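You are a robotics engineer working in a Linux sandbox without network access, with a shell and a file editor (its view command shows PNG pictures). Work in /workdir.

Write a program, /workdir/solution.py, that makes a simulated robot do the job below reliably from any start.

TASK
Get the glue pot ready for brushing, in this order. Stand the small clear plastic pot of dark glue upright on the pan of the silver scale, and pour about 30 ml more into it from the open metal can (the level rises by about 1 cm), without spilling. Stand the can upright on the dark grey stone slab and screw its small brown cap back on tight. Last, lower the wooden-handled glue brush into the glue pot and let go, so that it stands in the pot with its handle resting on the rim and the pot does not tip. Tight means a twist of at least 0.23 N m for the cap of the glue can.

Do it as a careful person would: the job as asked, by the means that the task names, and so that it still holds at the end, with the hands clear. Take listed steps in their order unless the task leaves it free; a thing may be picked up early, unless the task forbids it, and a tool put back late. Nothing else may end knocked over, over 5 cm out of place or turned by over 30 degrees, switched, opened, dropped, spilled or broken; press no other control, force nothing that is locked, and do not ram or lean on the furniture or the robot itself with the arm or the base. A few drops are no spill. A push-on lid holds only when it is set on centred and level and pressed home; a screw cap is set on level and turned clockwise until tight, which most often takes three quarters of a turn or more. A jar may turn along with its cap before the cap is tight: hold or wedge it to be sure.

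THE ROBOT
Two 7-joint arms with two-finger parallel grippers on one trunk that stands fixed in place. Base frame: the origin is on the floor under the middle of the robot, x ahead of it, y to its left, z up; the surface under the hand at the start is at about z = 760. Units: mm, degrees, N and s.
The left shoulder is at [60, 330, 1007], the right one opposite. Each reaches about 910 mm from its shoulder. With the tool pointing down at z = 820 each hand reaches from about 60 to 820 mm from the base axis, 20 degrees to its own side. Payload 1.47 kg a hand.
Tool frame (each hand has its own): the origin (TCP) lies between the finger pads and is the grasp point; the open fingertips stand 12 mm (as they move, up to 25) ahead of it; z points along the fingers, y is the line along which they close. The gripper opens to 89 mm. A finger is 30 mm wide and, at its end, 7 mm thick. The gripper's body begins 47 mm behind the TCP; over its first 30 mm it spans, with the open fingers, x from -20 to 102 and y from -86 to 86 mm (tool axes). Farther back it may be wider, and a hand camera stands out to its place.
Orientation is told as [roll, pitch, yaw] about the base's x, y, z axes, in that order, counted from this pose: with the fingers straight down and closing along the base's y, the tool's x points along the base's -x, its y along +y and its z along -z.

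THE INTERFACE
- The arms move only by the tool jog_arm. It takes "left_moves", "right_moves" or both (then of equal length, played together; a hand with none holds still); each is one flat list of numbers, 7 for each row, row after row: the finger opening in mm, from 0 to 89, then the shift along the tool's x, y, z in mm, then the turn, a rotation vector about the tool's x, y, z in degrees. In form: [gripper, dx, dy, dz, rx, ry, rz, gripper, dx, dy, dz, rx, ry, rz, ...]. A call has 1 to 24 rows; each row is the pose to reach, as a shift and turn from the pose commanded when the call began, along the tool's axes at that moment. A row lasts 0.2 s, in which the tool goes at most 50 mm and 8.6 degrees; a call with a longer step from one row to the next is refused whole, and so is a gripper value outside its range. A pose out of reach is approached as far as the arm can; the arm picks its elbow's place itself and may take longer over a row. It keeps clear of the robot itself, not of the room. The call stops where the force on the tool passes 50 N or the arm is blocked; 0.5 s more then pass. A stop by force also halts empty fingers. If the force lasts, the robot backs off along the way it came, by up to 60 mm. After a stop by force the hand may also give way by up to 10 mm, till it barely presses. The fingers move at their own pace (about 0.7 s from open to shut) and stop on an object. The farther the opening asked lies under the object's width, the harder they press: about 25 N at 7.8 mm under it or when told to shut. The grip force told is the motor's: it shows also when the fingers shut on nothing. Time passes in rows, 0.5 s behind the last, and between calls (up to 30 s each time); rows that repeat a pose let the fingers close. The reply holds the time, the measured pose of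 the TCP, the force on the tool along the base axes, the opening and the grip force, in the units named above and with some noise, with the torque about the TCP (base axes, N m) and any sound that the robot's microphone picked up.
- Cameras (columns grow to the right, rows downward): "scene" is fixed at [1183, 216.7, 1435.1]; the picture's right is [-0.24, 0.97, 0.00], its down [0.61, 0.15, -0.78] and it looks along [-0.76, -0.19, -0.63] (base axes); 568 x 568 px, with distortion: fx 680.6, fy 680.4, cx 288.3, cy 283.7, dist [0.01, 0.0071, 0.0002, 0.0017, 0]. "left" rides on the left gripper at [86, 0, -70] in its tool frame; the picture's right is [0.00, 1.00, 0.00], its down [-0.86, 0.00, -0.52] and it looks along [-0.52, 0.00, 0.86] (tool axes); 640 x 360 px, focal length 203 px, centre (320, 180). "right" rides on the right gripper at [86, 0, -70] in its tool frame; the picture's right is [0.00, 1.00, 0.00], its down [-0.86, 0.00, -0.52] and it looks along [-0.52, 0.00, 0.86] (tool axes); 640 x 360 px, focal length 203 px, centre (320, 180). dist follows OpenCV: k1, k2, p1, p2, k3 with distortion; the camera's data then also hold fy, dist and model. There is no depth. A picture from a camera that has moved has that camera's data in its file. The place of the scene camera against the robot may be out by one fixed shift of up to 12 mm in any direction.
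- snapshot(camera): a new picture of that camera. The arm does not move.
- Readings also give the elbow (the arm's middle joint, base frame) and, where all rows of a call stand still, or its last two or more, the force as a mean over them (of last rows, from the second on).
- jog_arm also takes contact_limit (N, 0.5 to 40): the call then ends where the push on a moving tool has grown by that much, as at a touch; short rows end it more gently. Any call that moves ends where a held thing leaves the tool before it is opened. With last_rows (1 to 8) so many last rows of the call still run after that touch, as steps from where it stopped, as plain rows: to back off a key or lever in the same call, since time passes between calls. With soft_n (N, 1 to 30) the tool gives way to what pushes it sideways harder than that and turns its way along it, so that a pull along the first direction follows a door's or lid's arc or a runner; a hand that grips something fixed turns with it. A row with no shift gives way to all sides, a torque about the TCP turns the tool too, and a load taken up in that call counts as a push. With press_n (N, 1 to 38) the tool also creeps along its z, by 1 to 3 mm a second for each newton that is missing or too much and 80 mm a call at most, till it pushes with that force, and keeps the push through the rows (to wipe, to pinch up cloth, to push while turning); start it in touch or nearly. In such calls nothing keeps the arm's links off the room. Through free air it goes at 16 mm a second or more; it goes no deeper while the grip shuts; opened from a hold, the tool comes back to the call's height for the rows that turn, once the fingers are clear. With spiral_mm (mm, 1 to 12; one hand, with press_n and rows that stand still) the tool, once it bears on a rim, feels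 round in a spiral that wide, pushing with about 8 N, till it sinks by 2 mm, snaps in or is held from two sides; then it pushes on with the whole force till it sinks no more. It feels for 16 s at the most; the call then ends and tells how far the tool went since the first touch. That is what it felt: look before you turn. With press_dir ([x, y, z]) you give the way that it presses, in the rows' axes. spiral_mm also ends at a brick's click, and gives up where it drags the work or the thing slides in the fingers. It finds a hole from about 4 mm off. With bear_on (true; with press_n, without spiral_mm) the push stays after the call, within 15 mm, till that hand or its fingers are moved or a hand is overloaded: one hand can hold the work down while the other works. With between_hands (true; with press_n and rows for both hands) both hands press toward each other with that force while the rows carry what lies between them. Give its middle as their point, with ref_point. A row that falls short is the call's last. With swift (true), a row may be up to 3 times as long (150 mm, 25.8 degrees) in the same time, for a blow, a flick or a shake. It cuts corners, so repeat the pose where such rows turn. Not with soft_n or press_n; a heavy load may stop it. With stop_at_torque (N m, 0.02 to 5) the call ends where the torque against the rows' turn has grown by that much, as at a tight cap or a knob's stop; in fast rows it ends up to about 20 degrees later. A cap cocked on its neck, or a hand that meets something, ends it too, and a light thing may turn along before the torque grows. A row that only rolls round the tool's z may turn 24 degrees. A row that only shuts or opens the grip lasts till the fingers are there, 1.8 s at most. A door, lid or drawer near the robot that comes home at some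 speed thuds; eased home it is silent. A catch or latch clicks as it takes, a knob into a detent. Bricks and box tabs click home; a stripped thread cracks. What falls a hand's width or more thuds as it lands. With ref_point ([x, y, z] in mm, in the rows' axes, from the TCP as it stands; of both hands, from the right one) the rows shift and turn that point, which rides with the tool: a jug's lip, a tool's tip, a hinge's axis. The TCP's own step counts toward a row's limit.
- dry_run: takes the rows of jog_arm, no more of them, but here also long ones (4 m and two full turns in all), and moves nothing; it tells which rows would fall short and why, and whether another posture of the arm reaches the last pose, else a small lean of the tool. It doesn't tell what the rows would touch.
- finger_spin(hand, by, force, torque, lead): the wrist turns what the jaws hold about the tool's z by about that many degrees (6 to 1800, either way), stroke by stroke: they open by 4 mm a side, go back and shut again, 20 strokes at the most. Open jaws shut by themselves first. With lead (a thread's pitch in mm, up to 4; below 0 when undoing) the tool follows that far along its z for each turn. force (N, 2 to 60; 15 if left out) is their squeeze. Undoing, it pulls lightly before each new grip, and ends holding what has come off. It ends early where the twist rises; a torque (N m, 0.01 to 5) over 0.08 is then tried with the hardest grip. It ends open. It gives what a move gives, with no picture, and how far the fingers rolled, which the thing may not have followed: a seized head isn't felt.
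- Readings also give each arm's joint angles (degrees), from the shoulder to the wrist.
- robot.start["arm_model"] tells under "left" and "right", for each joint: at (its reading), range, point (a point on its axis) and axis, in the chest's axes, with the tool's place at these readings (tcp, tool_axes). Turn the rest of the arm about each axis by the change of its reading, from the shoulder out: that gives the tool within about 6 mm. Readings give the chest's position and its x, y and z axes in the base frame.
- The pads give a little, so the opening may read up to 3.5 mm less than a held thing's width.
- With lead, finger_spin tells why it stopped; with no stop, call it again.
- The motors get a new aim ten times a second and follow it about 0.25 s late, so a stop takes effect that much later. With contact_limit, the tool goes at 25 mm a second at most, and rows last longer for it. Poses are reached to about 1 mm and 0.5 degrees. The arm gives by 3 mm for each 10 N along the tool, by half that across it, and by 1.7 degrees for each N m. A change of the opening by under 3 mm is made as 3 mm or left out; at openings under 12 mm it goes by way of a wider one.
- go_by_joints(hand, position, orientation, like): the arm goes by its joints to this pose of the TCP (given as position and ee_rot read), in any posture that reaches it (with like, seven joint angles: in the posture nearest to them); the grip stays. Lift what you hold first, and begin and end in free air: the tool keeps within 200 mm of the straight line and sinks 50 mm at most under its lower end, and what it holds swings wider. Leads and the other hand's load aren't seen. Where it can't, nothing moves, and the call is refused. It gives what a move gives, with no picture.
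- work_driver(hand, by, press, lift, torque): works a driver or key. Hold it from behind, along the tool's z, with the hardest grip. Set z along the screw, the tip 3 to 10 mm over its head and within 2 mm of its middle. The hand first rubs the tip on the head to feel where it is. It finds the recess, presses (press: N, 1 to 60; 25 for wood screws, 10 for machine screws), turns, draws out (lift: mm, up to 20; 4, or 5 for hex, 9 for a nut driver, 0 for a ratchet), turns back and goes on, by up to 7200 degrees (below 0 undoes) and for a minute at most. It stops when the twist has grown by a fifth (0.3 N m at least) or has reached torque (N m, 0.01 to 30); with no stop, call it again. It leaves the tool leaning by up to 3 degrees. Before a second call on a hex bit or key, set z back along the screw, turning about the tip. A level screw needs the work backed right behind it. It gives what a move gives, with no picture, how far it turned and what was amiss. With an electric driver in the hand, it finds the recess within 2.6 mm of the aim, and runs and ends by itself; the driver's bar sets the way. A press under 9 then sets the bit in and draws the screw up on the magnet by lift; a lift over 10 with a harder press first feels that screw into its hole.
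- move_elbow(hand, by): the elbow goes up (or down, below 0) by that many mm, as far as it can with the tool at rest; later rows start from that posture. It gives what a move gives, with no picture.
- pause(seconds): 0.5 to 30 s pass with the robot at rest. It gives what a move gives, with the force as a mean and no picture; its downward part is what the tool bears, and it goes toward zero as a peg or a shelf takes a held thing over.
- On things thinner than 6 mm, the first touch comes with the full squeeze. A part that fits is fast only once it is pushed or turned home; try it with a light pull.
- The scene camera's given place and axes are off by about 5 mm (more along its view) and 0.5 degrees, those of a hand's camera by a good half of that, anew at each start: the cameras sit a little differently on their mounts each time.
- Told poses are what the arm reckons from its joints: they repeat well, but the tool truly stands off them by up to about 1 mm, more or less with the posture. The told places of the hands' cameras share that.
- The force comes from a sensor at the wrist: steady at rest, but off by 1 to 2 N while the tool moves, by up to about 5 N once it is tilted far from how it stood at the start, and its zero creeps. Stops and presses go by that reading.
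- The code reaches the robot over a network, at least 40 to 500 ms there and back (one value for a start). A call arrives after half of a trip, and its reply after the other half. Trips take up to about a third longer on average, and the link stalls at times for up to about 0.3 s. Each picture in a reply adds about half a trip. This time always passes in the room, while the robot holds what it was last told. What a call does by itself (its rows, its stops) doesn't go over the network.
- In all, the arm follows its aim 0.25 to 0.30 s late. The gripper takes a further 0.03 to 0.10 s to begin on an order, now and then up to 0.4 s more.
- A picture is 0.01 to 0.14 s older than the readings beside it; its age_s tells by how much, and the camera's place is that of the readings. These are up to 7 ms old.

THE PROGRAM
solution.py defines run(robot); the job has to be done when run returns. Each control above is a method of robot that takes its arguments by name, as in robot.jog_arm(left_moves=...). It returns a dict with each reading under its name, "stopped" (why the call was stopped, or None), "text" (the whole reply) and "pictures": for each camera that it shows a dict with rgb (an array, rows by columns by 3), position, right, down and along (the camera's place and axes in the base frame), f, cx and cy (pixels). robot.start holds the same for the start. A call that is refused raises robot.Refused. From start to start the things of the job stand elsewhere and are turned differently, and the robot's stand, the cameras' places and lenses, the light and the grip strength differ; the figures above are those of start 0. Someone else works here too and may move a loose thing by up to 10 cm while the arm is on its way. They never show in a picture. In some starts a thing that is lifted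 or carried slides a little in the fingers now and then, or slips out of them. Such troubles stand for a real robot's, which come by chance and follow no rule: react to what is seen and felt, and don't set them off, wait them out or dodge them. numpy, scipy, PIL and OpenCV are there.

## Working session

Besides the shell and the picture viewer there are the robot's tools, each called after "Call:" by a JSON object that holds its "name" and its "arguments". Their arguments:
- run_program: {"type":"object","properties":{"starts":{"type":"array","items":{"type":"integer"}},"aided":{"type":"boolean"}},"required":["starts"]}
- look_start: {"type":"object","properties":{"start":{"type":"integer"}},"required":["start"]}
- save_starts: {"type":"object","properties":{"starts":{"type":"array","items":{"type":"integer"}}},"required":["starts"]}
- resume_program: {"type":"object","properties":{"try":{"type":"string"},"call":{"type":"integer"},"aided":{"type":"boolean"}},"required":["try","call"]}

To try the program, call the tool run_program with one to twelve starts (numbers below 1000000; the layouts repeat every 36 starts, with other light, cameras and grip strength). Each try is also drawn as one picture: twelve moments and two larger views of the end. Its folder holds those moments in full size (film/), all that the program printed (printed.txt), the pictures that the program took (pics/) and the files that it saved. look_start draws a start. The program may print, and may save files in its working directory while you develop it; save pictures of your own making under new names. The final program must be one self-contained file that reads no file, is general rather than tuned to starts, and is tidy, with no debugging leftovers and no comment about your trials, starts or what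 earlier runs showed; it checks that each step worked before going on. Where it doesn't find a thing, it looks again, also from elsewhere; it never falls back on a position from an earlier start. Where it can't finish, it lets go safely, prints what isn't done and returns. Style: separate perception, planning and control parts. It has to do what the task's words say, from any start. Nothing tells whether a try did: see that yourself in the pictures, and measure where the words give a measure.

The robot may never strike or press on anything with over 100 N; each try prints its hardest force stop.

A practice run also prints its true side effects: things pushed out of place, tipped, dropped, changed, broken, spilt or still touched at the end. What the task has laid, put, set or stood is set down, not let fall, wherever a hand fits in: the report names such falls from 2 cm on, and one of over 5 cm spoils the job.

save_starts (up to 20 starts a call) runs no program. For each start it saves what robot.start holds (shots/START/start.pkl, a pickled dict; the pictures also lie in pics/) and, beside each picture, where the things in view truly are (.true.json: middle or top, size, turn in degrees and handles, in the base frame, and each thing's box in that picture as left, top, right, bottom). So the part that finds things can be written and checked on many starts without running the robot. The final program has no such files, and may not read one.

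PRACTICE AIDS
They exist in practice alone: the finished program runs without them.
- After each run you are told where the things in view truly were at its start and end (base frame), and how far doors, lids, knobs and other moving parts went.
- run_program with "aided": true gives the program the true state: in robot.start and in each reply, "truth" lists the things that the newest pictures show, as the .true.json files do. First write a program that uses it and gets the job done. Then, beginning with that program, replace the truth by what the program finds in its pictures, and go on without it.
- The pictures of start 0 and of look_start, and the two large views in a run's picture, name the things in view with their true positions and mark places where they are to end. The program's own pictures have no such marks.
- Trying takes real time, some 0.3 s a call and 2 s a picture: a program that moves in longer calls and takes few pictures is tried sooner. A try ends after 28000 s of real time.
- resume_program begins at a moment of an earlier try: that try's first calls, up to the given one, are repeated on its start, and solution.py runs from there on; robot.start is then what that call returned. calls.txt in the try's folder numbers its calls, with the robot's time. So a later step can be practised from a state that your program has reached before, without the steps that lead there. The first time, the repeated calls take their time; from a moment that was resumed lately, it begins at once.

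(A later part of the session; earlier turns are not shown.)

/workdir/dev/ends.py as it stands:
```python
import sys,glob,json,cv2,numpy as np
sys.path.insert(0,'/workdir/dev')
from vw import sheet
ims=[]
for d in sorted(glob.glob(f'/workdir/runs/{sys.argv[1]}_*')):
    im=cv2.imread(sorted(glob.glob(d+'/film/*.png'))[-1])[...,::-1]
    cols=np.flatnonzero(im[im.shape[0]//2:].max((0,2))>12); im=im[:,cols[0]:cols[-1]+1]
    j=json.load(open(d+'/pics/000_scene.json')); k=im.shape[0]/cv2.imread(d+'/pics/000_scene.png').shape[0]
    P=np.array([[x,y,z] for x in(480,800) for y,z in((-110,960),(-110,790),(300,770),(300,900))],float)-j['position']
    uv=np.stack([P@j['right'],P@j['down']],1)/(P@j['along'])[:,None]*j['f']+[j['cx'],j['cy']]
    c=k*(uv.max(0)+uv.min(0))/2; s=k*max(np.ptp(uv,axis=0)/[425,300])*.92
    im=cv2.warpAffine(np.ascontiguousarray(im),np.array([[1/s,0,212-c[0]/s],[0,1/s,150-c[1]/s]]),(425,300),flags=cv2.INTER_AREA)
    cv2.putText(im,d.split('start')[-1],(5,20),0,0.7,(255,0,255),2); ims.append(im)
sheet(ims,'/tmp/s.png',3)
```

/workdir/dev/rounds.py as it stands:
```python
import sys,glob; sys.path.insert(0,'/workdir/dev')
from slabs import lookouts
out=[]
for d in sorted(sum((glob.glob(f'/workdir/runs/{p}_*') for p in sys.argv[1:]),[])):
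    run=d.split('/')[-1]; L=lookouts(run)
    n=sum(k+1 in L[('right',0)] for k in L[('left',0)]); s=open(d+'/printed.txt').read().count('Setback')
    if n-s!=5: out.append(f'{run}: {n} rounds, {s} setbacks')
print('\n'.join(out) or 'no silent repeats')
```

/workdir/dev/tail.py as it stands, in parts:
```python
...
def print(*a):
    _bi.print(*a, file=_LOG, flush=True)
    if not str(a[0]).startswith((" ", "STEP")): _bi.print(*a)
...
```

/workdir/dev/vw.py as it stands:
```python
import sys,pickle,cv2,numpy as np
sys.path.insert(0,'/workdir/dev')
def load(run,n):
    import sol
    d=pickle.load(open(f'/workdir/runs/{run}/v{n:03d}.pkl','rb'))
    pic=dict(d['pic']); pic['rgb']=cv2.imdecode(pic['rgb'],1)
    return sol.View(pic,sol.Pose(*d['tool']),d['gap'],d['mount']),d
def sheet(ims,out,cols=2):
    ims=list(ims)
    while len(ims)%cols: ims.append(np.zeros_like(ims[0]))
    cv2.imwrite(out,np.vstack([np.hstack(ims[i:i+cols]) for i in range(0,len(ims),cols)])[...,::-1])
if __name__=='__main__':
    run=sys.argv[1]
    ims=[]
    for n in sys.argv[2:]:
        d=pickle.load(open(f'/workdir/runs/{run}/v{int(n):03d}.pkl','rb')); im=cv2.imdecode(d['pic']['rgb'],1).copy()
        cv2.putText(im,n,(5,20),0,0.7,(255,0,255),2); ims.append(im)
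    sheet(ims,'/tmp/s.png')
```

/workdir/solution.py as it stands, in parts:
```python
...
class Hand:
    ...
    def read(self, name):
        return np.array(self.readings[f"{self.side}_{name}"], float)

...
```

Call:
{"name": "run_program", "arguments": {"starts": [193,194,154,135,128,131,133,134,136,137,139,141]}}

```text
start 193: the program ran to its end; ended at 409 s after 229 calls; force stops 0; side effects: none; picture: runs/038_start193/film.png
truly, at the start (base frame, mm): glue pot middle [410.0, 35.0, 791.0], turned 7.0 degrees; glue scale pan top [618.0, 170.0, 778.0], turned -90.0 degrees; refill can of glue middle [512.0, -67.0, 843.0], turned 8.0 degrees; granite slab top [859.0, -1.0, 789.0], turned 92.0 degrees; glue brush middle [545.0, -280.0, 765.0], turned 90.0 degrees; glue pot top [410.0, 35.0, 764.0], turned 7.0 degrees; glue scale tare button middle [514.0, 115.0, 779.0], slid to -0.0 (shut 0.0, open 2.0); lid of the glue pot middle [390.0, 230.0, 766.0], turned 90.0 degrees; cap of the glue can middle [430.0, -280.0, 767.0], turned 90.0 degrees; glue scale middle [600.0, 170.0, 769.0], turned -90.0 degrees
truly, at the end (base frame, mm): glue pot middle [616.0, 161.0, 809.0], turned 10.0 degrees; glue scale pan top [618.0, 170.0, 778.0], turned -90.0 degrees; refill can of glue middle [813.0, 27.0, 873.0], turned 23.0 degrees; granite slab top [859.0, -1.0, 789.0], turned 92.0 degrees; glue brush middle [644.0, 155.0, 848.0], turned 154.0 degrees; glue pot top [616.0, 161.0, 782.0], turned 10.0 degrees; nozzle cap of the new glue bottle middle [370.0, -650.0, 898.0], turned 90.0 degrees; lid of the glue pot middle [390.0, 230.0, 766.0], turned 90.0 degrees; crepe rubber block middle [390.0, -530.0, 769.0], turned 90.0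 degrees; glue scale tare button middle [514.0, 115.0, 779.0], slid to -0.0 (shut 0.0, open 2.0); glue scale middle [600.0, 170.0, 769.0], turned -90.0 degrees; new glue bottle middle [370.0, -650.0, 819.0], turned 90.0 degrees
truly, parts that move: glue scale tare button slides from 0 (shut) to 2 (open) mm: -0 at the start, -0 to -0 on the way, -0 at the end
Done: the pot has had 32 ml of glue.

start 194: the program ran to its end; ended at 395 s after 222 calls; force stops 0; side effects: none; picture: runs/038_start194/film.png
truly, at the start (base frame, mm): glue pot middle [531.0, 227.0, 791.0], turned 146.0 degrees; glue scale pan top [718.0, 270.0, 778.0], turned -90.0 degrees; refill can of glue middle [587.0, 33.0, 843.0], turned -89.0 degrees; granite slab top [827.0, 11.0, 789.0], turned 89.0 degrees; glue brush middle [645.0, -180.0, 765.0], turned 90.0 degrees; glue pot top [531.0, 227.0, 764.0], turned 146.0 degrees; lid of the glue pot middle [490.0, 330.0, 766.0], turned 90.0 degrees; cap of the glue can middle [530.0, -180.0, 767.0], turned 90.0 degrees; glue scale tare button middle [614.0, 215.0, 779.0], slid to -0.0 (shut 0.0, open 2.0); glue scale middle [700.0, 270.0, 769.0], turned -90.0 degrees
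truly, at the end (base frame, mm): glue pot middle [710.0, 257.0, 809.0], turned 145.0 degrees; glue scale pan top [718.0, 270.0, 778.0], turned -90.0 degrees; refill can of glue middle [780.0, 22.0, 873.0], turned -93.0 degrees; granite slab top [827.0, 11.0, 789.0], turned 89.0 degrees; glue brush middle [733.0, 240.0, 848.0], turned 110.0 degrees; glue pot top [710.0, 257.0, 782.0], turned 145.0 degrees; nozzle cap of the new glue bottle middle [470.0, -550.0, 898.0], turned 90.0 degrees; new glue bottle middle [470.0, -550.0, 819.0], turned 90.0 degrees; crepe rubber block middle [490.0, -430.0, 769.0], turned 90.0 degrees; lid of the glue pot middle [490.0, 330.0, 766.0], turned 90.0 degrees; glue scale tare button middle [614.0, 215.0, 779.0], slid to -0.0 (shut 0.0, open 2.0); cap of the glue can middle [780.0, 22.0, 951.0], turned -148.0 degrees; glue scale middle [700.0, 270.0, 769.0], turned -90.0 degrees
truly, parts that move: glue scale tare button slides from 0 (shut) to 2 (open) mm: -0 at the start, -0 to -0 on the way, -0 at the end
Done: the pot has had 31 ml of glue.

start 154: the program ran to its end; ended at 426 s after 223 calls; force stops 0; side effects: none; picture: runs/038_start154/film.png
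truly, at the start (base frame, mm): glue pot middle [586.0, 106.0, 791.0], turned -46.0 degrees; glue scale pan top [718.0, 270.0, 778.0], turned -90.0 degrees; refill can of glue middle [607.0, -117.0, 843.0], turned 2.0 degrees; granite slab top [843.0, -29.0, 789.0], turned -93.0 degrees; glue brush middle [645.0, -180.0, 765.0], turned 90.0 degrees; glue pot top [586.0, 106.0, 764.0], turned -46.0 degrees; cap of the glue can middle [530.0, -180.0, 767.0], turned 90.0 degrees; lid of the glue pot middle [490.0, 330.0, 766.0], turned 90.0 degrees; glue scale tare button middle [614.0, 215.0, 779.0], slid to -0.0 (shut 0.0, open 2.0); crepe rubber block middle [490.0, -430.0, 769.0], turned 90.0 degrees; nozzle cap of the new glue bottle middle [470.0, -550.0, 898.0], turned 90.0 degrees
truly, at the end (base frame, mm): glue pot middle [711.0, 262.0, 809.0], turned -27.0 degrees; glue scale pan top [718.0, 270.0, 778.0], turned -90.0 degrees; refill can of glue middle [799.0, 11.0, 873.0], turned 30.0 degrees; granite slab top [843.0, -29.0, 789.0], turned -93.0 degrees; glue brush middle [734.0, 246.0, 849.0], turned 97.0 degrees; glue pot top [711.0, 262.0, 782.0], turned -27.0 degrees; nozzle cap of the new glue bottle middle [470.0, -550.0, 898.0], turned 90.0 degrees; new glue bottle middle [470.0, -550.0, 819.0], turned 90.0 degrees; crepe rubber block middle [490.0, -430.0, 769.0], turned 90.0 degrees; lid of the glue pot middle [490.0, 330.0, 766.0], turned 90.0 degrees; glue scale tare button middle [614.0, 215.0, 779.0], slid to -0.0 (shut 0.0, open 2.0); glue scale middle [700.0, 270.0, 769.0], turned -90.0 degrees; cap of the glue can middle [799.0, 11.0, 951.0], turned -127.0 degrees
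truly, parts that move: glue scale tare button slides from 0 (shut) to 2 (open) mm: -0 at the start, -0 to -0 on the way, -0 at the end
Done: the pot has had 30 ml of glue.

start 135: the program ran to its end; ended at 340 s after 222 calls; force stops 0; side effects: none; picture: runs/038_start135/film.png
truly, at the start (base frame, mm): glue pot middle [517.0, 7.0, 791.0], turned -91.0 degrees; glue scale pan top [718.0, 170.0, 778.0], turned -90.0 degrees; refill can of glue middle [576.0, -117.0, 843.0], turned 75.0 degrees; granite slab top [777.0, -122.0, 789.0], turned 107.0 degrees; glue brush middle [645.0, -280.0, 765.0], turned 90.0 degrees; glue pot top [517.0, 7.0, 764.0], turned -91.0 degrees; cap of the glue can middle [530.0, -280.0, 767.0], turned 90.0 degrees; lid of the glue pot middle [490.0, 230.0, 766.0], turned 90.0 degrees; glue scale tare button middle [614.0, 115.0, 779.0], slid to -0.0 (shut 0.0, open 2.0); crepe rubber block middle [490.0, -530.0, 769.0], turned 90.0 degrees; nozzle cap of the new glue bottle middle [470.0, -650.0, 898.0], turned 90.0 degrees
truly, at the end (base frame, mm): glue pot middle [709.0, 162.0, 809.0], turned -116.0 degrees; glue scale pan top [718.0, 170.0, 778.0], turned -90.0 degrees; refill can of glue middle [718.0, -90.0, 873.0], turned 88.0 degrees; granite slab top [777.0, -122.0, 789.0], turned 107.0 degrees; glue brush middle [719.0, 190.0, 847.0], turned 164.0 degrees; glue pot top [709.0, 162.0, 782.0], turned -116.0 degrees; nozzle cap of the new glue bottle middle [470.0, -650.0, 898.0], turned 90.0 degrees; lid of the glue pot middle [490.0, 230.0, 766.0], turned 90.0 degrees; crepe rubber block middle [490.0, -530.0, 769.0], turned 90.0 degrees; glue scale tare button middle [614.0, 115.0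, 779.0], slid to -0.0 (shut 0.0, open 2.0); new glue bottle middle [470.0, -650.0, 819.0], turned 90.0 degrees
truly, parts that move: glue scale tare button slides from 0 (shut) to 2 (open) mm: -0 at the start, -0 to -0 on the way, -0 at the end
Done: the pot has had 30 ml of glue.

start 128: the program ran to its end; ended at 733 s after 419 calls; force stops 0; side effects: none; picture: runs/038_start128/film.png
truly, at the start (base frame, mm): glue pot middle [498.0, -16.0, 791.0], turned 41.0 degrees; glue scale pan top [668.0, 170.0, 778.0], turned -90.0 degrees; refill can of glue middle [520.0, -150.0, 843.0], turned 90.0 degrees; granite slab top [715.0, -75.0, 789.0], turned -86.0 degrees; glue brush middle [595.0, -280.0, 765.0], turned 90.0 degrees; glue pot top [498.0, -16.0, 764.0], turned 41.0 degrees; cap of the glue can middle [480.0, -280.0, 767.0], turned 90.0 degrees; lid of the glue pot middle [440.0, 230.0, 766.0], turned 90.0 degrees; glue scale tare button middle [564.0, 115.0, 779.0], slid to -0.0 (shut 0.0, open 2.0); crepe rubber block middle [440.0, -530.0, 769.0], turned 90.0 degrees
truly, at the end (base frame, mm): glue pot middle [662.0, 163.0, 809.0], turned 48.0 degrees; glue scale pan top [668.0, 170.0, 778.0], turned -90.0 degrees; refill can of glue middle [702.0, -66.0, 873.0], turned 88.0 degrees; glue brush middle [690.0, 159.0, 849.0], turned 114.0 degrees; glue pot top [662.0, 163.0, 782.0], turned 48.0 degrees; nozzle cap of the new glue bottle middle [420.0, -650.0, 898.0], turned 90.0 degrees; lid of the glue pot middle [440.0, 230.0, 766.0], turned 90.0 degrees; crepe rubber block middle [440.0, -530.0, 769.0], turned 90.0 degrees; glue scale tare button middle [564.0, 115.0, 779.0], slid to -0.0 (shut 0.0, open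 2.0); glue scale middle [650.0, 170.0, 769.0], turned -90.0 degrees; new glue bottle middle [420.0, -650.0, 819.0], turned 90.0 degrees; cap of the glue can middle [702.0, -66.0, 951.0], turned -52.0 degrees
truly, parts that move: glue scale tare button slides from 0 (shut) to 2 (open) mm: -0 at the start, -0 to -0 on the way, -0 at the end
Setback: the glue pot has moved in the fingers.
Setback: the can has left the fingers.
Setback: the cap has left the fingers.
Done: the pot has had 30 ml of glue.

start 131: the program ran to its end; ended at 601 s after 290 calls; force stops 0; side effects: none; picture: runs/038_start131/film.png
truly, at the start (base frame, mm): glue pot middle [480.0, 68.0, 791.0], turned 59.0 degrees; glue scale pan top [668.0, 170.0, 778.0], turned -90.0 degrees; refill can of glue middle [505.0, -59.0, 843.0], turned 18.0 degrees; granite slab top [769.0, -135.0, 789.0], turned -87.0 degrees; glue brush middle [595.0, -280.0, 765.0], turned 90.0 degrees; glue pot top [480.0, 68.0, 764.0], turned 59.0 degrees; lid of the glue pot middle [440.0, 230.0, 766.0], turned 90.0 degrees; glue scale tare button middle [564.0, 115.0, 779.0], slid to -0.0 (shut 0.0, open 2.0); glue scale middle [650.0, 170.0, 769.0], turned -90.0 degrees; cap of the glue can middle [480.0, -280.0, 767.0], turned 90.0 degrees
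truly, at the end (base frame, mm): glue pot middle [662.0, 161.0, 809.0], turned 38.0 degrees; glue scale pan top [668.0, 170.0, 778.0], turned -90.0 degrees; refill can of glue middle [720.0, -93.0, 873.0], turned 14.0 degrees; granite slab top [769.0, -135.0, 789.0], turned -87.0 degrees; glue brush middle [689.0, 150.0, 848.0], turned 153.0 degrees; glue pot top [662.0, 161.0, 782.0], turned 38.0 degrees; nozzle cap of the new glue bottle middle [420.0, -650.0, 898.0], turned 90.0 degrees; lid of the glue pot middle [440.0, 230.0, 766.0], turned 90.0 degrees; crepe rubber block middle [440.0, -530.0, 769.0], turned 90.0 degrees; glue scale tare button middle [564.0, 115.0, 779.0], slid to -0.0 (shut 0.0, open 2.0); glue scale middle [650.0, 170.0, 769.0], turned -90.0 degrees; new glue bottle middle [420.0, -650.0, 819.0], turned 90.0 degrees
truly, parts that move: glue scale tare button slides from 0 (shut) to 2 (open) mm: -0 at the start, -0 to -0 on the way, -0 at the end
Setback: the cap hasn't gone over the neck.
While clearing the hands: the left hand didn't get there: it fell short.
Done: the pot has had 29 ml of glue.

start 133: the program ran to its end; ended at 361 s after 226 calls; force stops 0; side effects: none; picture: runs/038_start133/film.png
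truly, at the start (base frame, mm): glue pot middle [456.0, 55.0, 791.0], turned -141.0 degrees; glue scale pan top [668.0, 220.0, 778.0], turned -90.0 degrees; refill can of glue middle [557.0, -104.0, 843.0], turned -138.0 degrees; granite slab top [744.0, -10.0, 789.0], turned -88.0 degrees; glue brush middle [595.0, -230.0, 765.0], turned 90.0 degrees; glue pot top [456.0, 55.0, 764.0], turned -141.0 degrees; cap of the glue can middle [480.0, -230.0, 767.0], turned 90.0 degrees; crepe rubber block middle [440.0, -480.0, 769.0], turned 90.0 degrees; lid of the glue pot middle [440.0, 280.0, 766.0], turned 90.0 degrees; nozzle cap of the new glue bottle middle [420.0, -600.0, 898.0], turned 90.0 degrees; glue scale tare button middle [564.0, 165.0, 779.0], slid to -0.0 (shut 0.0, open 2.0); blunt bone folder middle [680.0, -370.0, 763.0], turned 102.0 degrees; new glue bottle middle [420.0, -600.0, 819.0], turned 90.0 degrees
truly, at the end (base frame, mm): glue pot middle [659.0, 211.0, 809.0], turned -141.0 degrees; glue scale pan top [668.0, 220.0, 778.0], turned -90.0 degrees; refill can of glue middle [740.0, -12.0, 873.0], turned -141.0 degrees; glue brush middle [687.0, 205.0, 849.0], turned 122.0 degrees; glue pot top [659.0, 211.0, 782.0], turned -141.0 degrees; nozzle cap of the new glue bottle middle [420.0, -600.0, 898.0], turned 90.0 degrees; crepe rubber block middle [440.0, -480.0, 769.0], turned 90.0 degrees; lid of the glue pot middle [440.0, 280.0, 766.0], turned 90.0 degrees; glue scale tare button middle [564.0, 165.0, 779.0], slid to -0.0 (shut 0.0, open 2.0); new glue bottle middle [420.0, -600.0, 819.0], turned 90.0 degrees; cap of the glue can middle [740.0, -12.0, 951.0], turned -163.0 degrees; glue scale middle [650.0, 220.0, 769.0], turned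 -90.0 degrees
truly, parts that move: glue scale tare button slides from 0 (shut) to 2 (open) mm: -0 at the start, -0 to -0 on the way, -0 at the end
Done: the pot has had 29 ml of glue.

start 134: the program ran to its end; ended at 429 s after 226 calls; force stops 0; side effects: none; picture: runs/038_start134/film.png
truly, at the start (base frame, mm): glue pot middle [545.0, 48.0, 791.0], turned -177.0 degrees; glue scale pan top [718.0, 220.0, 778.0], turned -90.0 degrees; refill can of glue middle [570.0, -100.0, 843.0], turned 90.0 degrees; granite slab top [766.0, 14.0, 789.0], turned -3.0 degrees; glue brush middle [645.0, -230.0, 765.0], turned 90.0 degrees; glue pot top [545.0, 48.0, 764.0], turned -177.0 degrees; cap of the glue can middle [530.0, -230.0, 767.0], turned 90.0 degrees; crepe rubber block middle [490.0, -480.0, 769.0], turned 90.0 degrees; nozzle cap of the new glue bottle middle [470.0, -600.0, 898.0], turned 90.0 degrees; lid of the glue pot middle [490.0, 280.0, 766.0], turned 90.0 degrees; glue scale tare button middle [614.0, 165.0, 779.0], slid to -0.0 (shut 0.0, open 2.0)
truly, at the end (base frame, mm): glue pot middle [707.0, 210.0, 809.0], turned -173.0 degrees; glue scale pan top [718.0, 220.0, 778.0], turned -90.0 degrees; refill can of glue middle [757.0, 19.0, 873.0], turned 114.0 degrees; granite slab top [766.0, 14.0, 789.0], turned -3.0 degrees; glue brush middle [697.0, 236.0, 849.0], turned 164.0 degrees; glue pot top [707.0, 210.0, 782.0], turned -173.0 degrees; nozzle cap of the new glue bottle middle [470.0, -600.0, 898.0], turned 90.0 degrees; lid of the glue pot middle [490.0, 280.0, 766.0], turned 90.0 degrees; crepe rubber block middle [490.0, -480.0, 769.0], turned 90.0 degrees; new glue bottle middle [470.0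, -600.0, 819.0], turned 90.0 degrees; glue scale tare button middle [614.0, 165.0, 779.0], slid to -0.0 (shut 0.0, open 2.0); cap of the glue can middle [757.0, 19.0, 951.0], turned -160.0 degrees; glue scale middle [700.0, 220.0, 769.0], turned -90.0 degrees
truly, parts that move: glue scale tare button slides from 0 (shut) to 2 (open) mm: -0 at the start, -0 to -0 on the way, -0 at the end
Done: the pot has had 30 ml of glue.

start 136: the program ran to its end; ended at 470 s after 284 calls; force stops 0; side effects: none; picture: runs/038_start136/film.png
truly, at the start (base frame, mm): glue pot middle [499.0, 31.0, 791.0], turned 53.0 degrees; glue scale pan top [668.0, 220.0, 778.0], turned -90.0 degrees; refill can of glue middle [539.0, -99.0, 843.0], turned -155.0 degrees; granite slab top [784.0, -78.0, 789.0], turned -90.0 degrees; glue brush middle [595.0, -230.0, 765.0], turned 90.0 degrees; glue pot top [499.0, 31.0, 764.0], turned 53.0 degrees; cap of the glue can middle [480.0, -230.0, 767.0], turned 90.0 degrees; crepe rubber block middle [440.0, -480.0, 769.0], turned 90.0 degrees; lid of the glue pot middle [440.0, 280.0, 766.0], turned 90.0 degrees; glue scale tare button middle [564.0, 165.0, 779.0], slid to -0.0 (shut 0.0, open 2.0); nozzle cap of the new glue bottle middle [420.0, -600.0, 898.0], turned 90.0 degrees; blunt bone folder middle [680.0, -370.0, 763.0], turned 102.0 degrees
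truly, at the end (base frame, mm): glue pot middle [658.0, 213.0, 809.0], turned 31.0 degrees; glue scale pan top [668.0, 220.0, 778.0], turned -90.0 degrees; refill can of glue middle [738.0, -28.0, 873.0], turned -156.0 degrees; granite slab top [784.0, -78.0, 789.0], turned -90.0 degrees; glue brush middle [685.0, 204.0, 849.0], turned 103.0 degrees; glue pot top [658.0, 213.0, 782.0], turned 31.0 degrees; nozzle cap of the new glue bottle middle [420.0, -600.0, 898.0], turned 90.0 degrees; crepe rubber block middle [440.0, -480.0, 769.0], turned 90.0 degrees; lid of the glue pot middle [440.0, 280.0, 766.0], turned 90.0 degrees; glue scale tare button middle [564.0, 165.0, 779.0], slid to -0.0 (shut 0.0, open 2.0); new glue bottle middle [420.0, -600.0, 819.0], turned 90.0 degrees; glue scale middle [650.0, 220.0, 769.0], turned -90.0 degrees; cap of the glue can middle [738.0, -28.0, 951.0], turned 158.0 degrees
truly, parts that move: glue scale tare button slides from 0 (shut) to 2 (open) mm: -0 at the start, -0 to -0 on the way, -0 at the end
Setback: the can has moved in the fingers.
Setback: the can has moved in the fingers.
While clearing the hands: the right hand didn't get there: it fell short.
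Done: the pot has had 32 ml of glue.

start 137: the program ran to its end; ended at 361 s after 224 calls; force stops 0; side effects: none; picture: runs/038_start137/film.png
truly, at the start (base frame, mm): glue pot middle [470.0, 15.0, 791.0], turned -152.0 degrees; glue scale pan top [668.0, 220.0, 778.0], turned -90.0 degrees; refill can of glue middle [571.0, -113.0, 843.0], turned 77.0 degrees; granite slab top [777.0, -56.0, 789.0], turned 103.0 degrees; glue brush middle [595.0, -230.0, 765.0], turned 90.0 degrees; glue pot top [470.0, 15.0, 764.0], turned -152.0 degrees; cap of the glue can middle [480.0, -230.0, 767.0], turned 90.0 degrees; crepe rubber block middle [440.0, -480.0, 769.0], turned 90.0 degrees; nozzle cap of the new glue bottle middle [420.0, -600.0, 898.0], turned 90.0 degrees; lid of the glue pot middle [440.0, 280.0, 766.0], turned 90.0 degrees; glue scale tare button middle [564.0, 165.0, 779.0], slid to -0.0 (shut 0.0, open 2.0); new glue bottle middle [420.0, -600.0, 819.0], turned 90.0 degrees; blunt bone folder middle [680.0, -370.0, 763.0], turned 102.0 degrees
truly, at the end (base frame, mm): glue pot middle [661.0, 211.0, 809.0], turned -119.0 degrees; glue scale pan top [668.0, 220.0, 778.0], turned -90.0 degrees; refill can of glue middle [733.0, -32.0, 873.0], turned 78.0 degrees; granite slab top [777.0, -56.0, 789.0], turned 103.0 degrees; glue brush middle [642.0, 233.0, 847.0], turned 126.0 degrees; glue pot top [661.0, 211.0, 782.0], turned -119.0 degrees; nozzle cap of the new glue bottle middle [420.0, -600.0, 898.0], turned 90.0 degrees; crepe rubber block middle [440.0, -480.0, 769.0], turned 90.0 degrees; lid of the glue pot middle [440.0, 280.0, 766.0], turned 90.0 degrees; glue scale tare button middle [564.0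, 165.0, 779.0], slid to -0.0 (shut 0.0, open 2.0); new glue bottle middle [420.0, -600.0, 819.0], turned 90.0 degrees; glue scale middle [650.0, 220.0, 769.0], turned -90.0 degrees; cap of the glue can middle [733.0, -32.0, 951.0], turned -149.0 degrees
truly, parts that move: glue scale tare button slides from 0 (shut) to 2 (open) mm: -0 at the start, -0 to -0 on the way, -0 at the end
Done: the pot has had 29 ml of glue.

start 139: the program ran to its end; ended at 327 s after 220 calls; force stops 0; side effects: none; picture: runs/038_start139/film.png
truly, at the start (base frame, mm): glue pot middle [406.0, 147.0, 791.0], turned -117.0 degrees; glue scale pan top [618.0, 220.0, 778.0], turned -90.0 degrees; refill can of glue middle [484.0, -26.0, 843.0], turned 90.0 degrees; granite slab top [717.0, -59.0, 789.0], turned 108.0 degrees; glue brush middle [545.0, -230.0, 765.0], turned 90.0 degrees; glue pot top [406.0, 147.0, 764.0], turned -117.0 degrees; cap of the glue can middle [430.0, -230.0, 767.0], turned 90.0 degrees; glue scale tare button middle [514.0, 165.0, 779.0], slid to -0.0 (shut 0.0, open 2.0); lid of the glue pot middle [390.0, 280.0, 766.0], turned 90.0 degrees
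truly, at the end (base frame, mm): glue pot middle [617.0, 210.0, 809.0], turned -119.0 degrees; glue scale pan top [618.0, 220.0, 778.0], turned -90.0 degrees; refill can of glue middle [705.0, -59.0, 873.0], turned 97.0 degrees; glue brush middle [646.0, 217.0, 847.0], turned 102.0 degrees; glue pot top [617.0, 210.0, 782.0], turned -119.0 degrees; nozzle cap of the new glue bottle middle [370.0, -600.0, 898.0], turned 90.0 degrees; crepe rubber block middle [390.0, -480.0, 769.0], turned 90.0 degrees; glue scale tare button middle [514.0, 165.0, 779.0], slid to -0.0 (shut 0.0, open 2.0); lid of the glue pot middle [390.0, 280.0, 766.0], turned 90.0 degrees; new glue bottle middle [370.0, -600.0, 819.0], turned 90.0 degrees; glue scale middle [600.0, 220.0, 769.0], turned -90.0 degrees; cap of the glue can middle [705.0, -59.0, 951.0], turned -127.0 degrees; blunt bone folder middle [630.0, -370.0, 763.0], turned 102.0 degrees
truly, parts that move: glue scale tare button slides from 0 (shut) to 2 (open) mm: -0 at the start, -0 to -0 on the way, -0 at the end
Done: the pot has had 30 ml of glue.

start 141: the program ran to its end; ended at 395 s after 220 calls; force stops 0; side effects: none; picture: runs/038_start141/film.png
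truly, at the start (base frame, mm): glue pot middle [464.0, 116.0, 791.0], turned 60.0 degrees; glue scale pan top [668.0, 170.0, 778.0], turned -90.0 degrees; refill can of glue middle [498.0, -84.0, 843.0], turned 16.0 degrees; granite slab top [734.0, -128.0, 789.0], turned -175.0 degrees; glue brush middle [595.0, -280.0, 765.0], turned 90.0 degrees; glue pot top [464.0, 116.0, 764.0], turned 60.0 degrees; cap of the glue can middle [480.0, -280.0, 767.0], turned 90.0 degrees; lid of the glue pot middle [440.0, 230.0, 766.0], turned 90.0 degrees; glue scale tare button middle [564.0, 115.0, 779.0], slid to -0.0 (shut 0.0, open 2.0); glue scale middle [650.0, 170.0, 769.0], turned -90.0 degrees; crepe rubber block middle [440.0, -530.0, 769.0], turned 90.0 degrees
truly, at the end (base frame, mm): glue pot middle [660.0, 160.0, 809.0], turned 59.0 degrees; glue scale pan top [668.0, 170.0, 778.0], turned -90.0 degrees; refill can of glue middle [695.0, -95.0, 873.0], turned 15.0 degrees; granite slab top [734.0, -128.0, 789.0], turned -175.0 degrees; glue brush middle [640.0, 180.0, 848.0], turned 133.0 degrees; glue pot top [660.0, 160.0, 782.0], turned 59.0 degrees; nozzle cap of the new glue bottle middle [420.0, -650.0, 898.0], turned 90.0 degrees; lid of the glue pot middle [440.0, 230.0, 766.0], turned 90.0 degrees; crepe rubber block middle [440.0, -530.0, 769.0], turned 90.0 degrees; glue scale tare button middle [564.0, 115.0, 779.0], slid to -0.0 (shut 0.0, open 2.0); glue scale middle [650.0, 170.0, 769.0], turned -90.0 degrees; new glue bottle middle [420.0, -650.0, 819.0], turned 90.0 degrees
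truly, parts that move: glue scale tare button slides from 0 (shut) to 2 (open) mm: -0 at the start, -0 to -0 on the way, -0 at the end
Done: the pot has had 31 ml of glue.
```

```bash
cd /workdir; python dev/ends.py 038; python dev/rounds.py 038
```

```text
038_start128: 11 rounds, 3 setbacks
038_start136: 6 rounds, 2 setbacks
```

View /tmp/s.png

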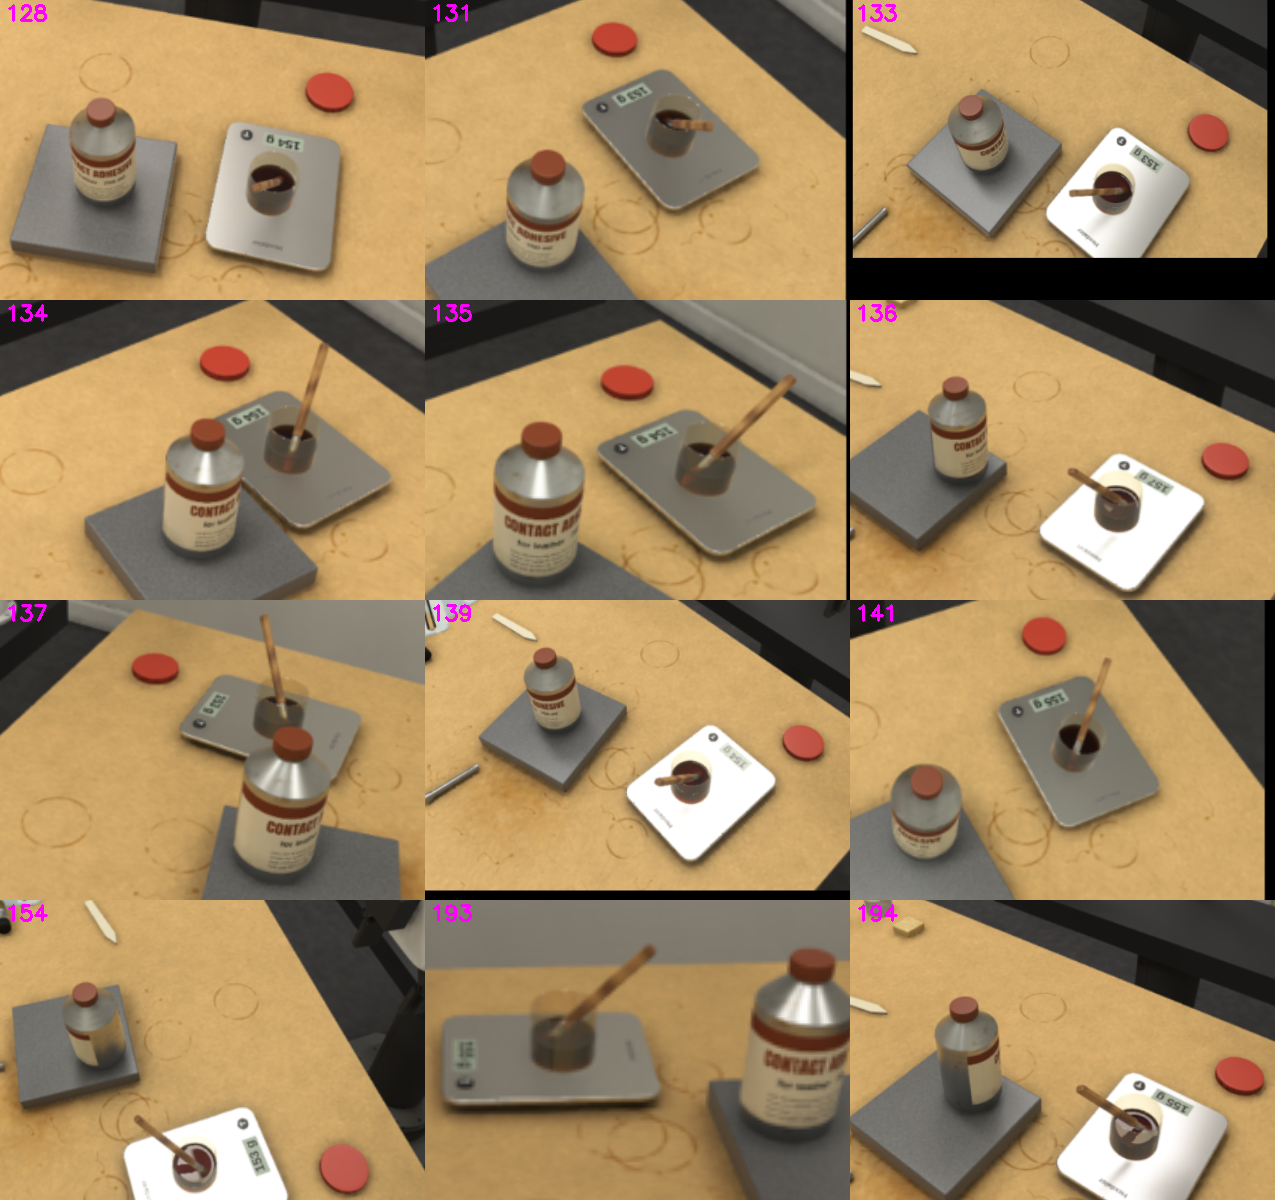

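View /workdir/runs/038_start128/film.png

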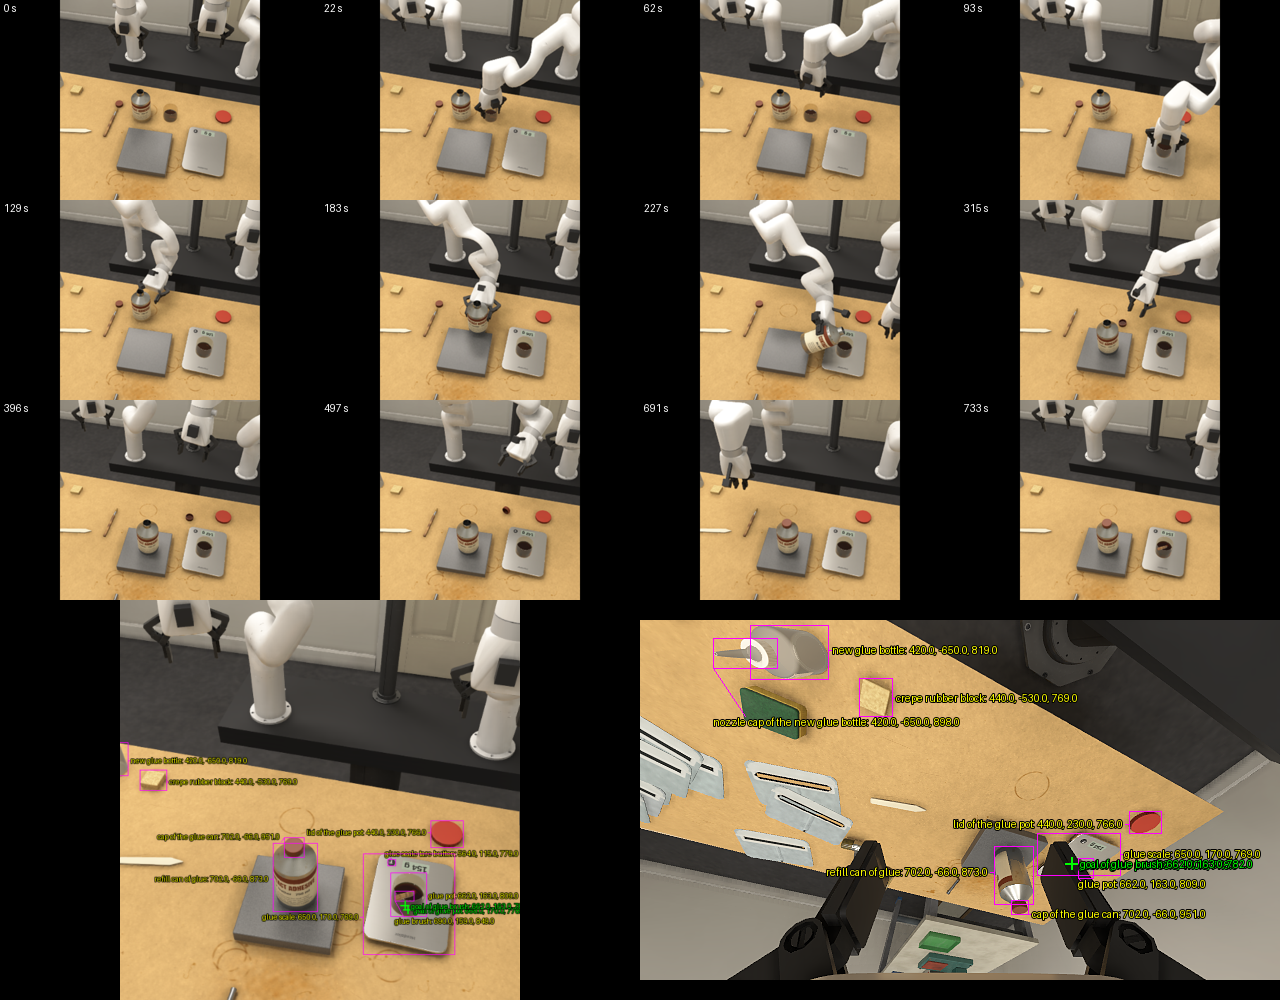

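View /workdir/runs/038_start136/film.png

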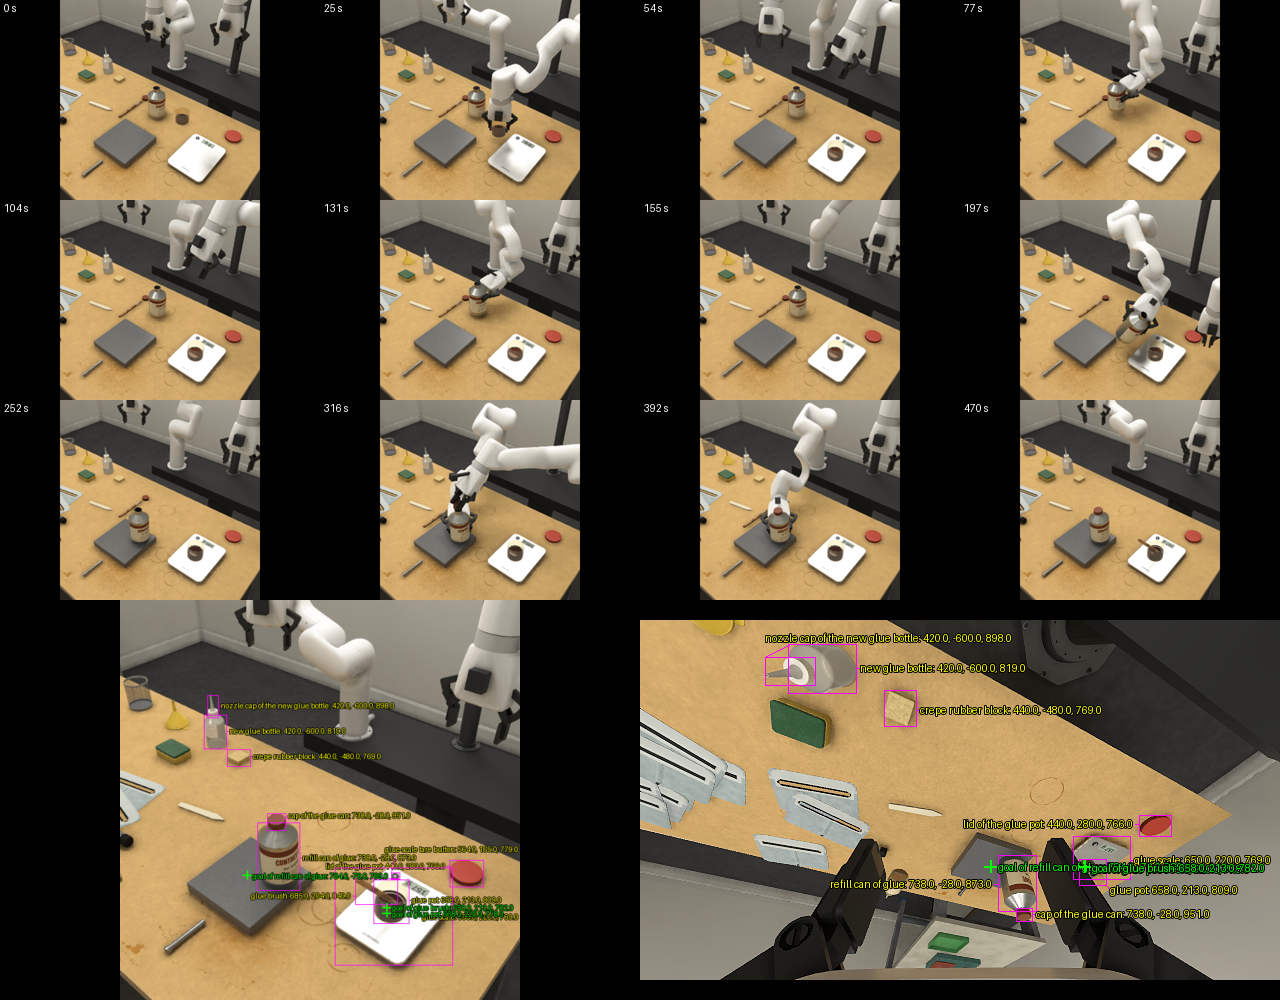

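View /workdir/runs/038_start131/film.png

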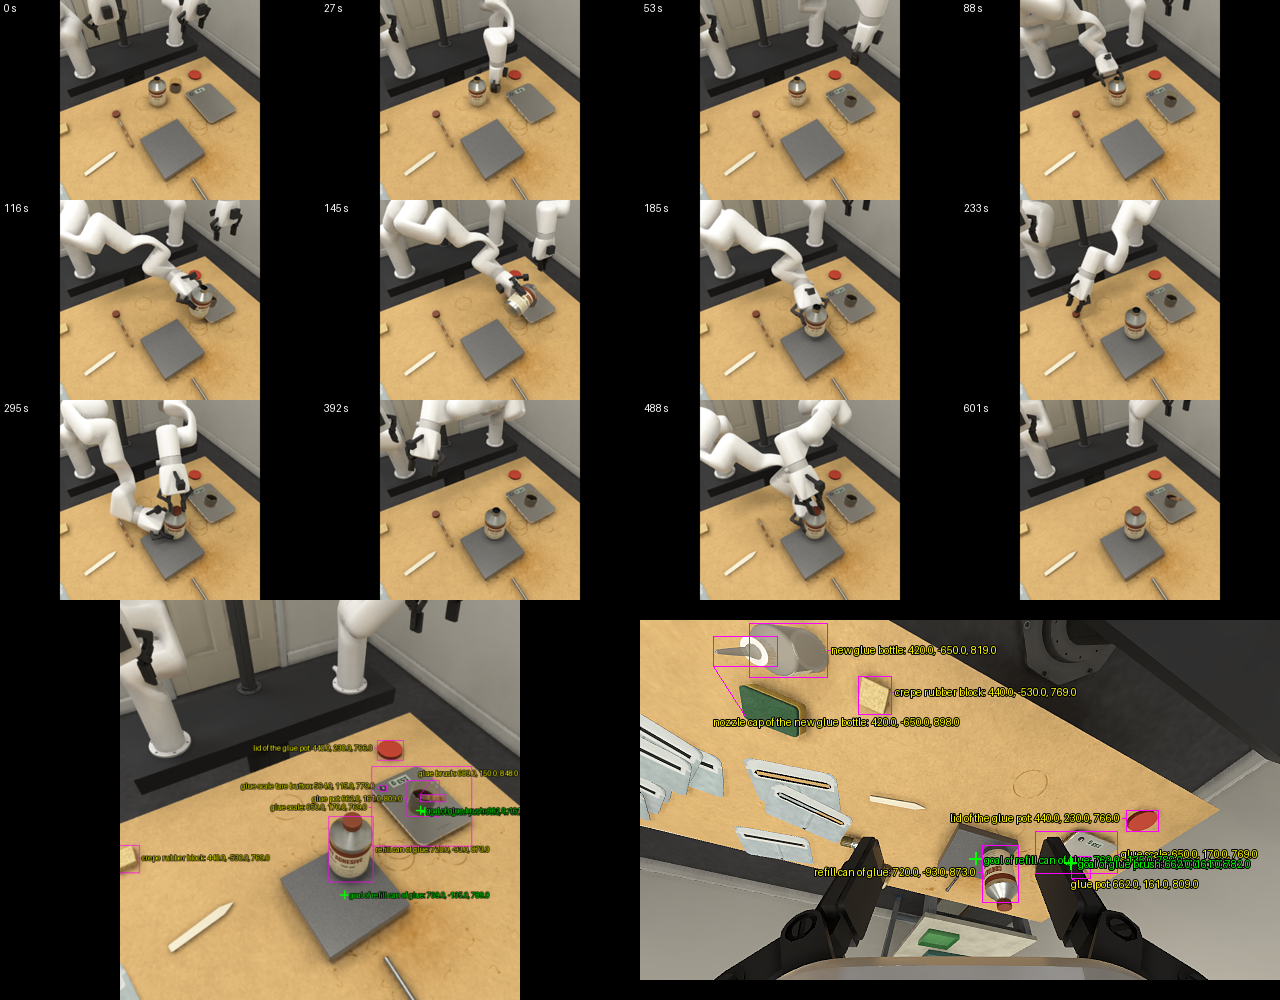

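```bash
cd /workdir && cmp solution.py dev/final_038.py && echo SAME && wc -l solution.py && python -c "import ast,sys; ast.parse(open('solution.py').read()); print('parses')" && echo '--- file access / aids / leftovers:' && grep -nE "open\(|pickle|np\.load|imread|imwrite|\.save\(|truth|TODO|DEBUG|debug|start [0-9]+|trial|earlier run" solution.py; echo '--- imports:'; grep -nE "^(import|from) " solution.py; echo '--- sections:'; grep -nE "^# ?(=|-){3,}" -A1 solution.py | head -60
```

```text
SAME
1664 solution.py
parses
--- file access / aids / leftovers:
247:        trials = best + steps * span * scale
248:        scores = score_of(trials, scale)
249:        best = trials[scores >= scores.max() - 1e-3].mean(0)
322:    trials = np.array([(*place, yaw) for place in likely for yaw in thing.turns])
328:    best = refine(score_of, trials[score_of(trials, 1).argmax()], span, 6)
377:    trials = grid(*(np.arange(low, high + 1, 4.0) for low, high in freedom.bounds))
379:    best = refine(score_of, trials[score_of(trials, 1).argmax()], span, 6)
--- imports:
6:import contextlib
7:import itertools
8:import warnings
9:from collections import namedtuple
10:from dataclasses import dataclass
11:from functools import partial
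13:import cv2
14:import numpy as np
15:from scipy.ndimage import map_coordinates
16:from scipy.spatial.transform import Rotation
--- sections:
18:# ======================================================================================
19-# Sizes and geometry
20:# ======================================================================================
21-
--
120:# ======================================================================================
121-# Perception
122:# ======================================================================================
123-
--
522:# ======================================================================================
523-# Planning
524:# ======================================================================================
525-
--
1020:# ======================================================================================
1021-# Control
1022:# ======================================================================================
1023-
```

```bash
cd /workdir && ls -d */ | head -20; d=$(find . -type d -path '*038*' -maxdepth 3 | head -20); echo "$d"; for f in $(find . -path '*038*' -name printed.txt | sort); do echo "== $f"; cat $f | cut -c1-200 | head -20; done
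```

```text
dev/
pics/
runs/
shots/
src/
src_v015/
src_v016/
src_v017/
src_v019/
src_v020/
src_v021/
src_v025/
src_v029/
src_v030/
src_v033/
src_v034/
src_v036/
src_v038/
start0/
view/
./src_v038
./runs/038_start128
./runs/038_start128/film
./runs/038_start128/pics
./runs/038_start193
./runs/038_start193/film
./runs/038_start193/pics
./runs/038_start131
./runs/038_start131/film
./runs/038_start131/pics
./runs/038_start133
./runs/038_start133/film
./runs/038_start133/pics
./runs/038_start194
./runs/038_start194/film
./runs/038_start194/pics
./runs/038_start136
./runs/038_start136/film
./runs/038_start136/pics
./runs/038_start134
== ./runs/038_start128/printed.txt
Setback: the glue pot has moved in the fingers.
Setback: the can has left the fingers.
Setback: the cap has left the fingers.
Done: the pot has had 30 ml of glue.
== ./runs/038_start131/printed.txt
Setback: the cap hasn't gone over the neck.
While clearing the hands: the left hand didn't get there: it fell short.
Done: the pot has had 29 ml of glue.
== ./runs/038_start133/printed.txt
Done: the pot has had 29 ml of glue.
== ./runs/038_start134/printed.txt
Done: the pot has had 30 ml of glue.
== ./runs/038_start135/printed.txt
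Done: the pot has had 30 ml of glue.
== ./runs/038_start136/printed.txt
Setback: the can has moved in the fingers.
Setback: the can has moved in the fingers.
While clearing the hands: the right hand didn't get there: it fell short.
Done: the pot has had 32 ml of glue.
== ./runs/038_start137/printed.txt
Done: the pot has had 29 ml of glue.
== ./runs/038_start139/printed.txt
Done: the pot has had 30 ml of glue.
== ./runs/038_start141/printed.txt
Done: the pot has had 31 ml of glue.
== ./runs/038_start154/printed.txt
Done: the pot has had 30 ml of glue.
== ./runs/038_start193/printed.txt
Done: the pot has had 32 ml of glue.
== ./runs/038_start194/printed.txt
Done: the pot has had 31 ml of glue.
```

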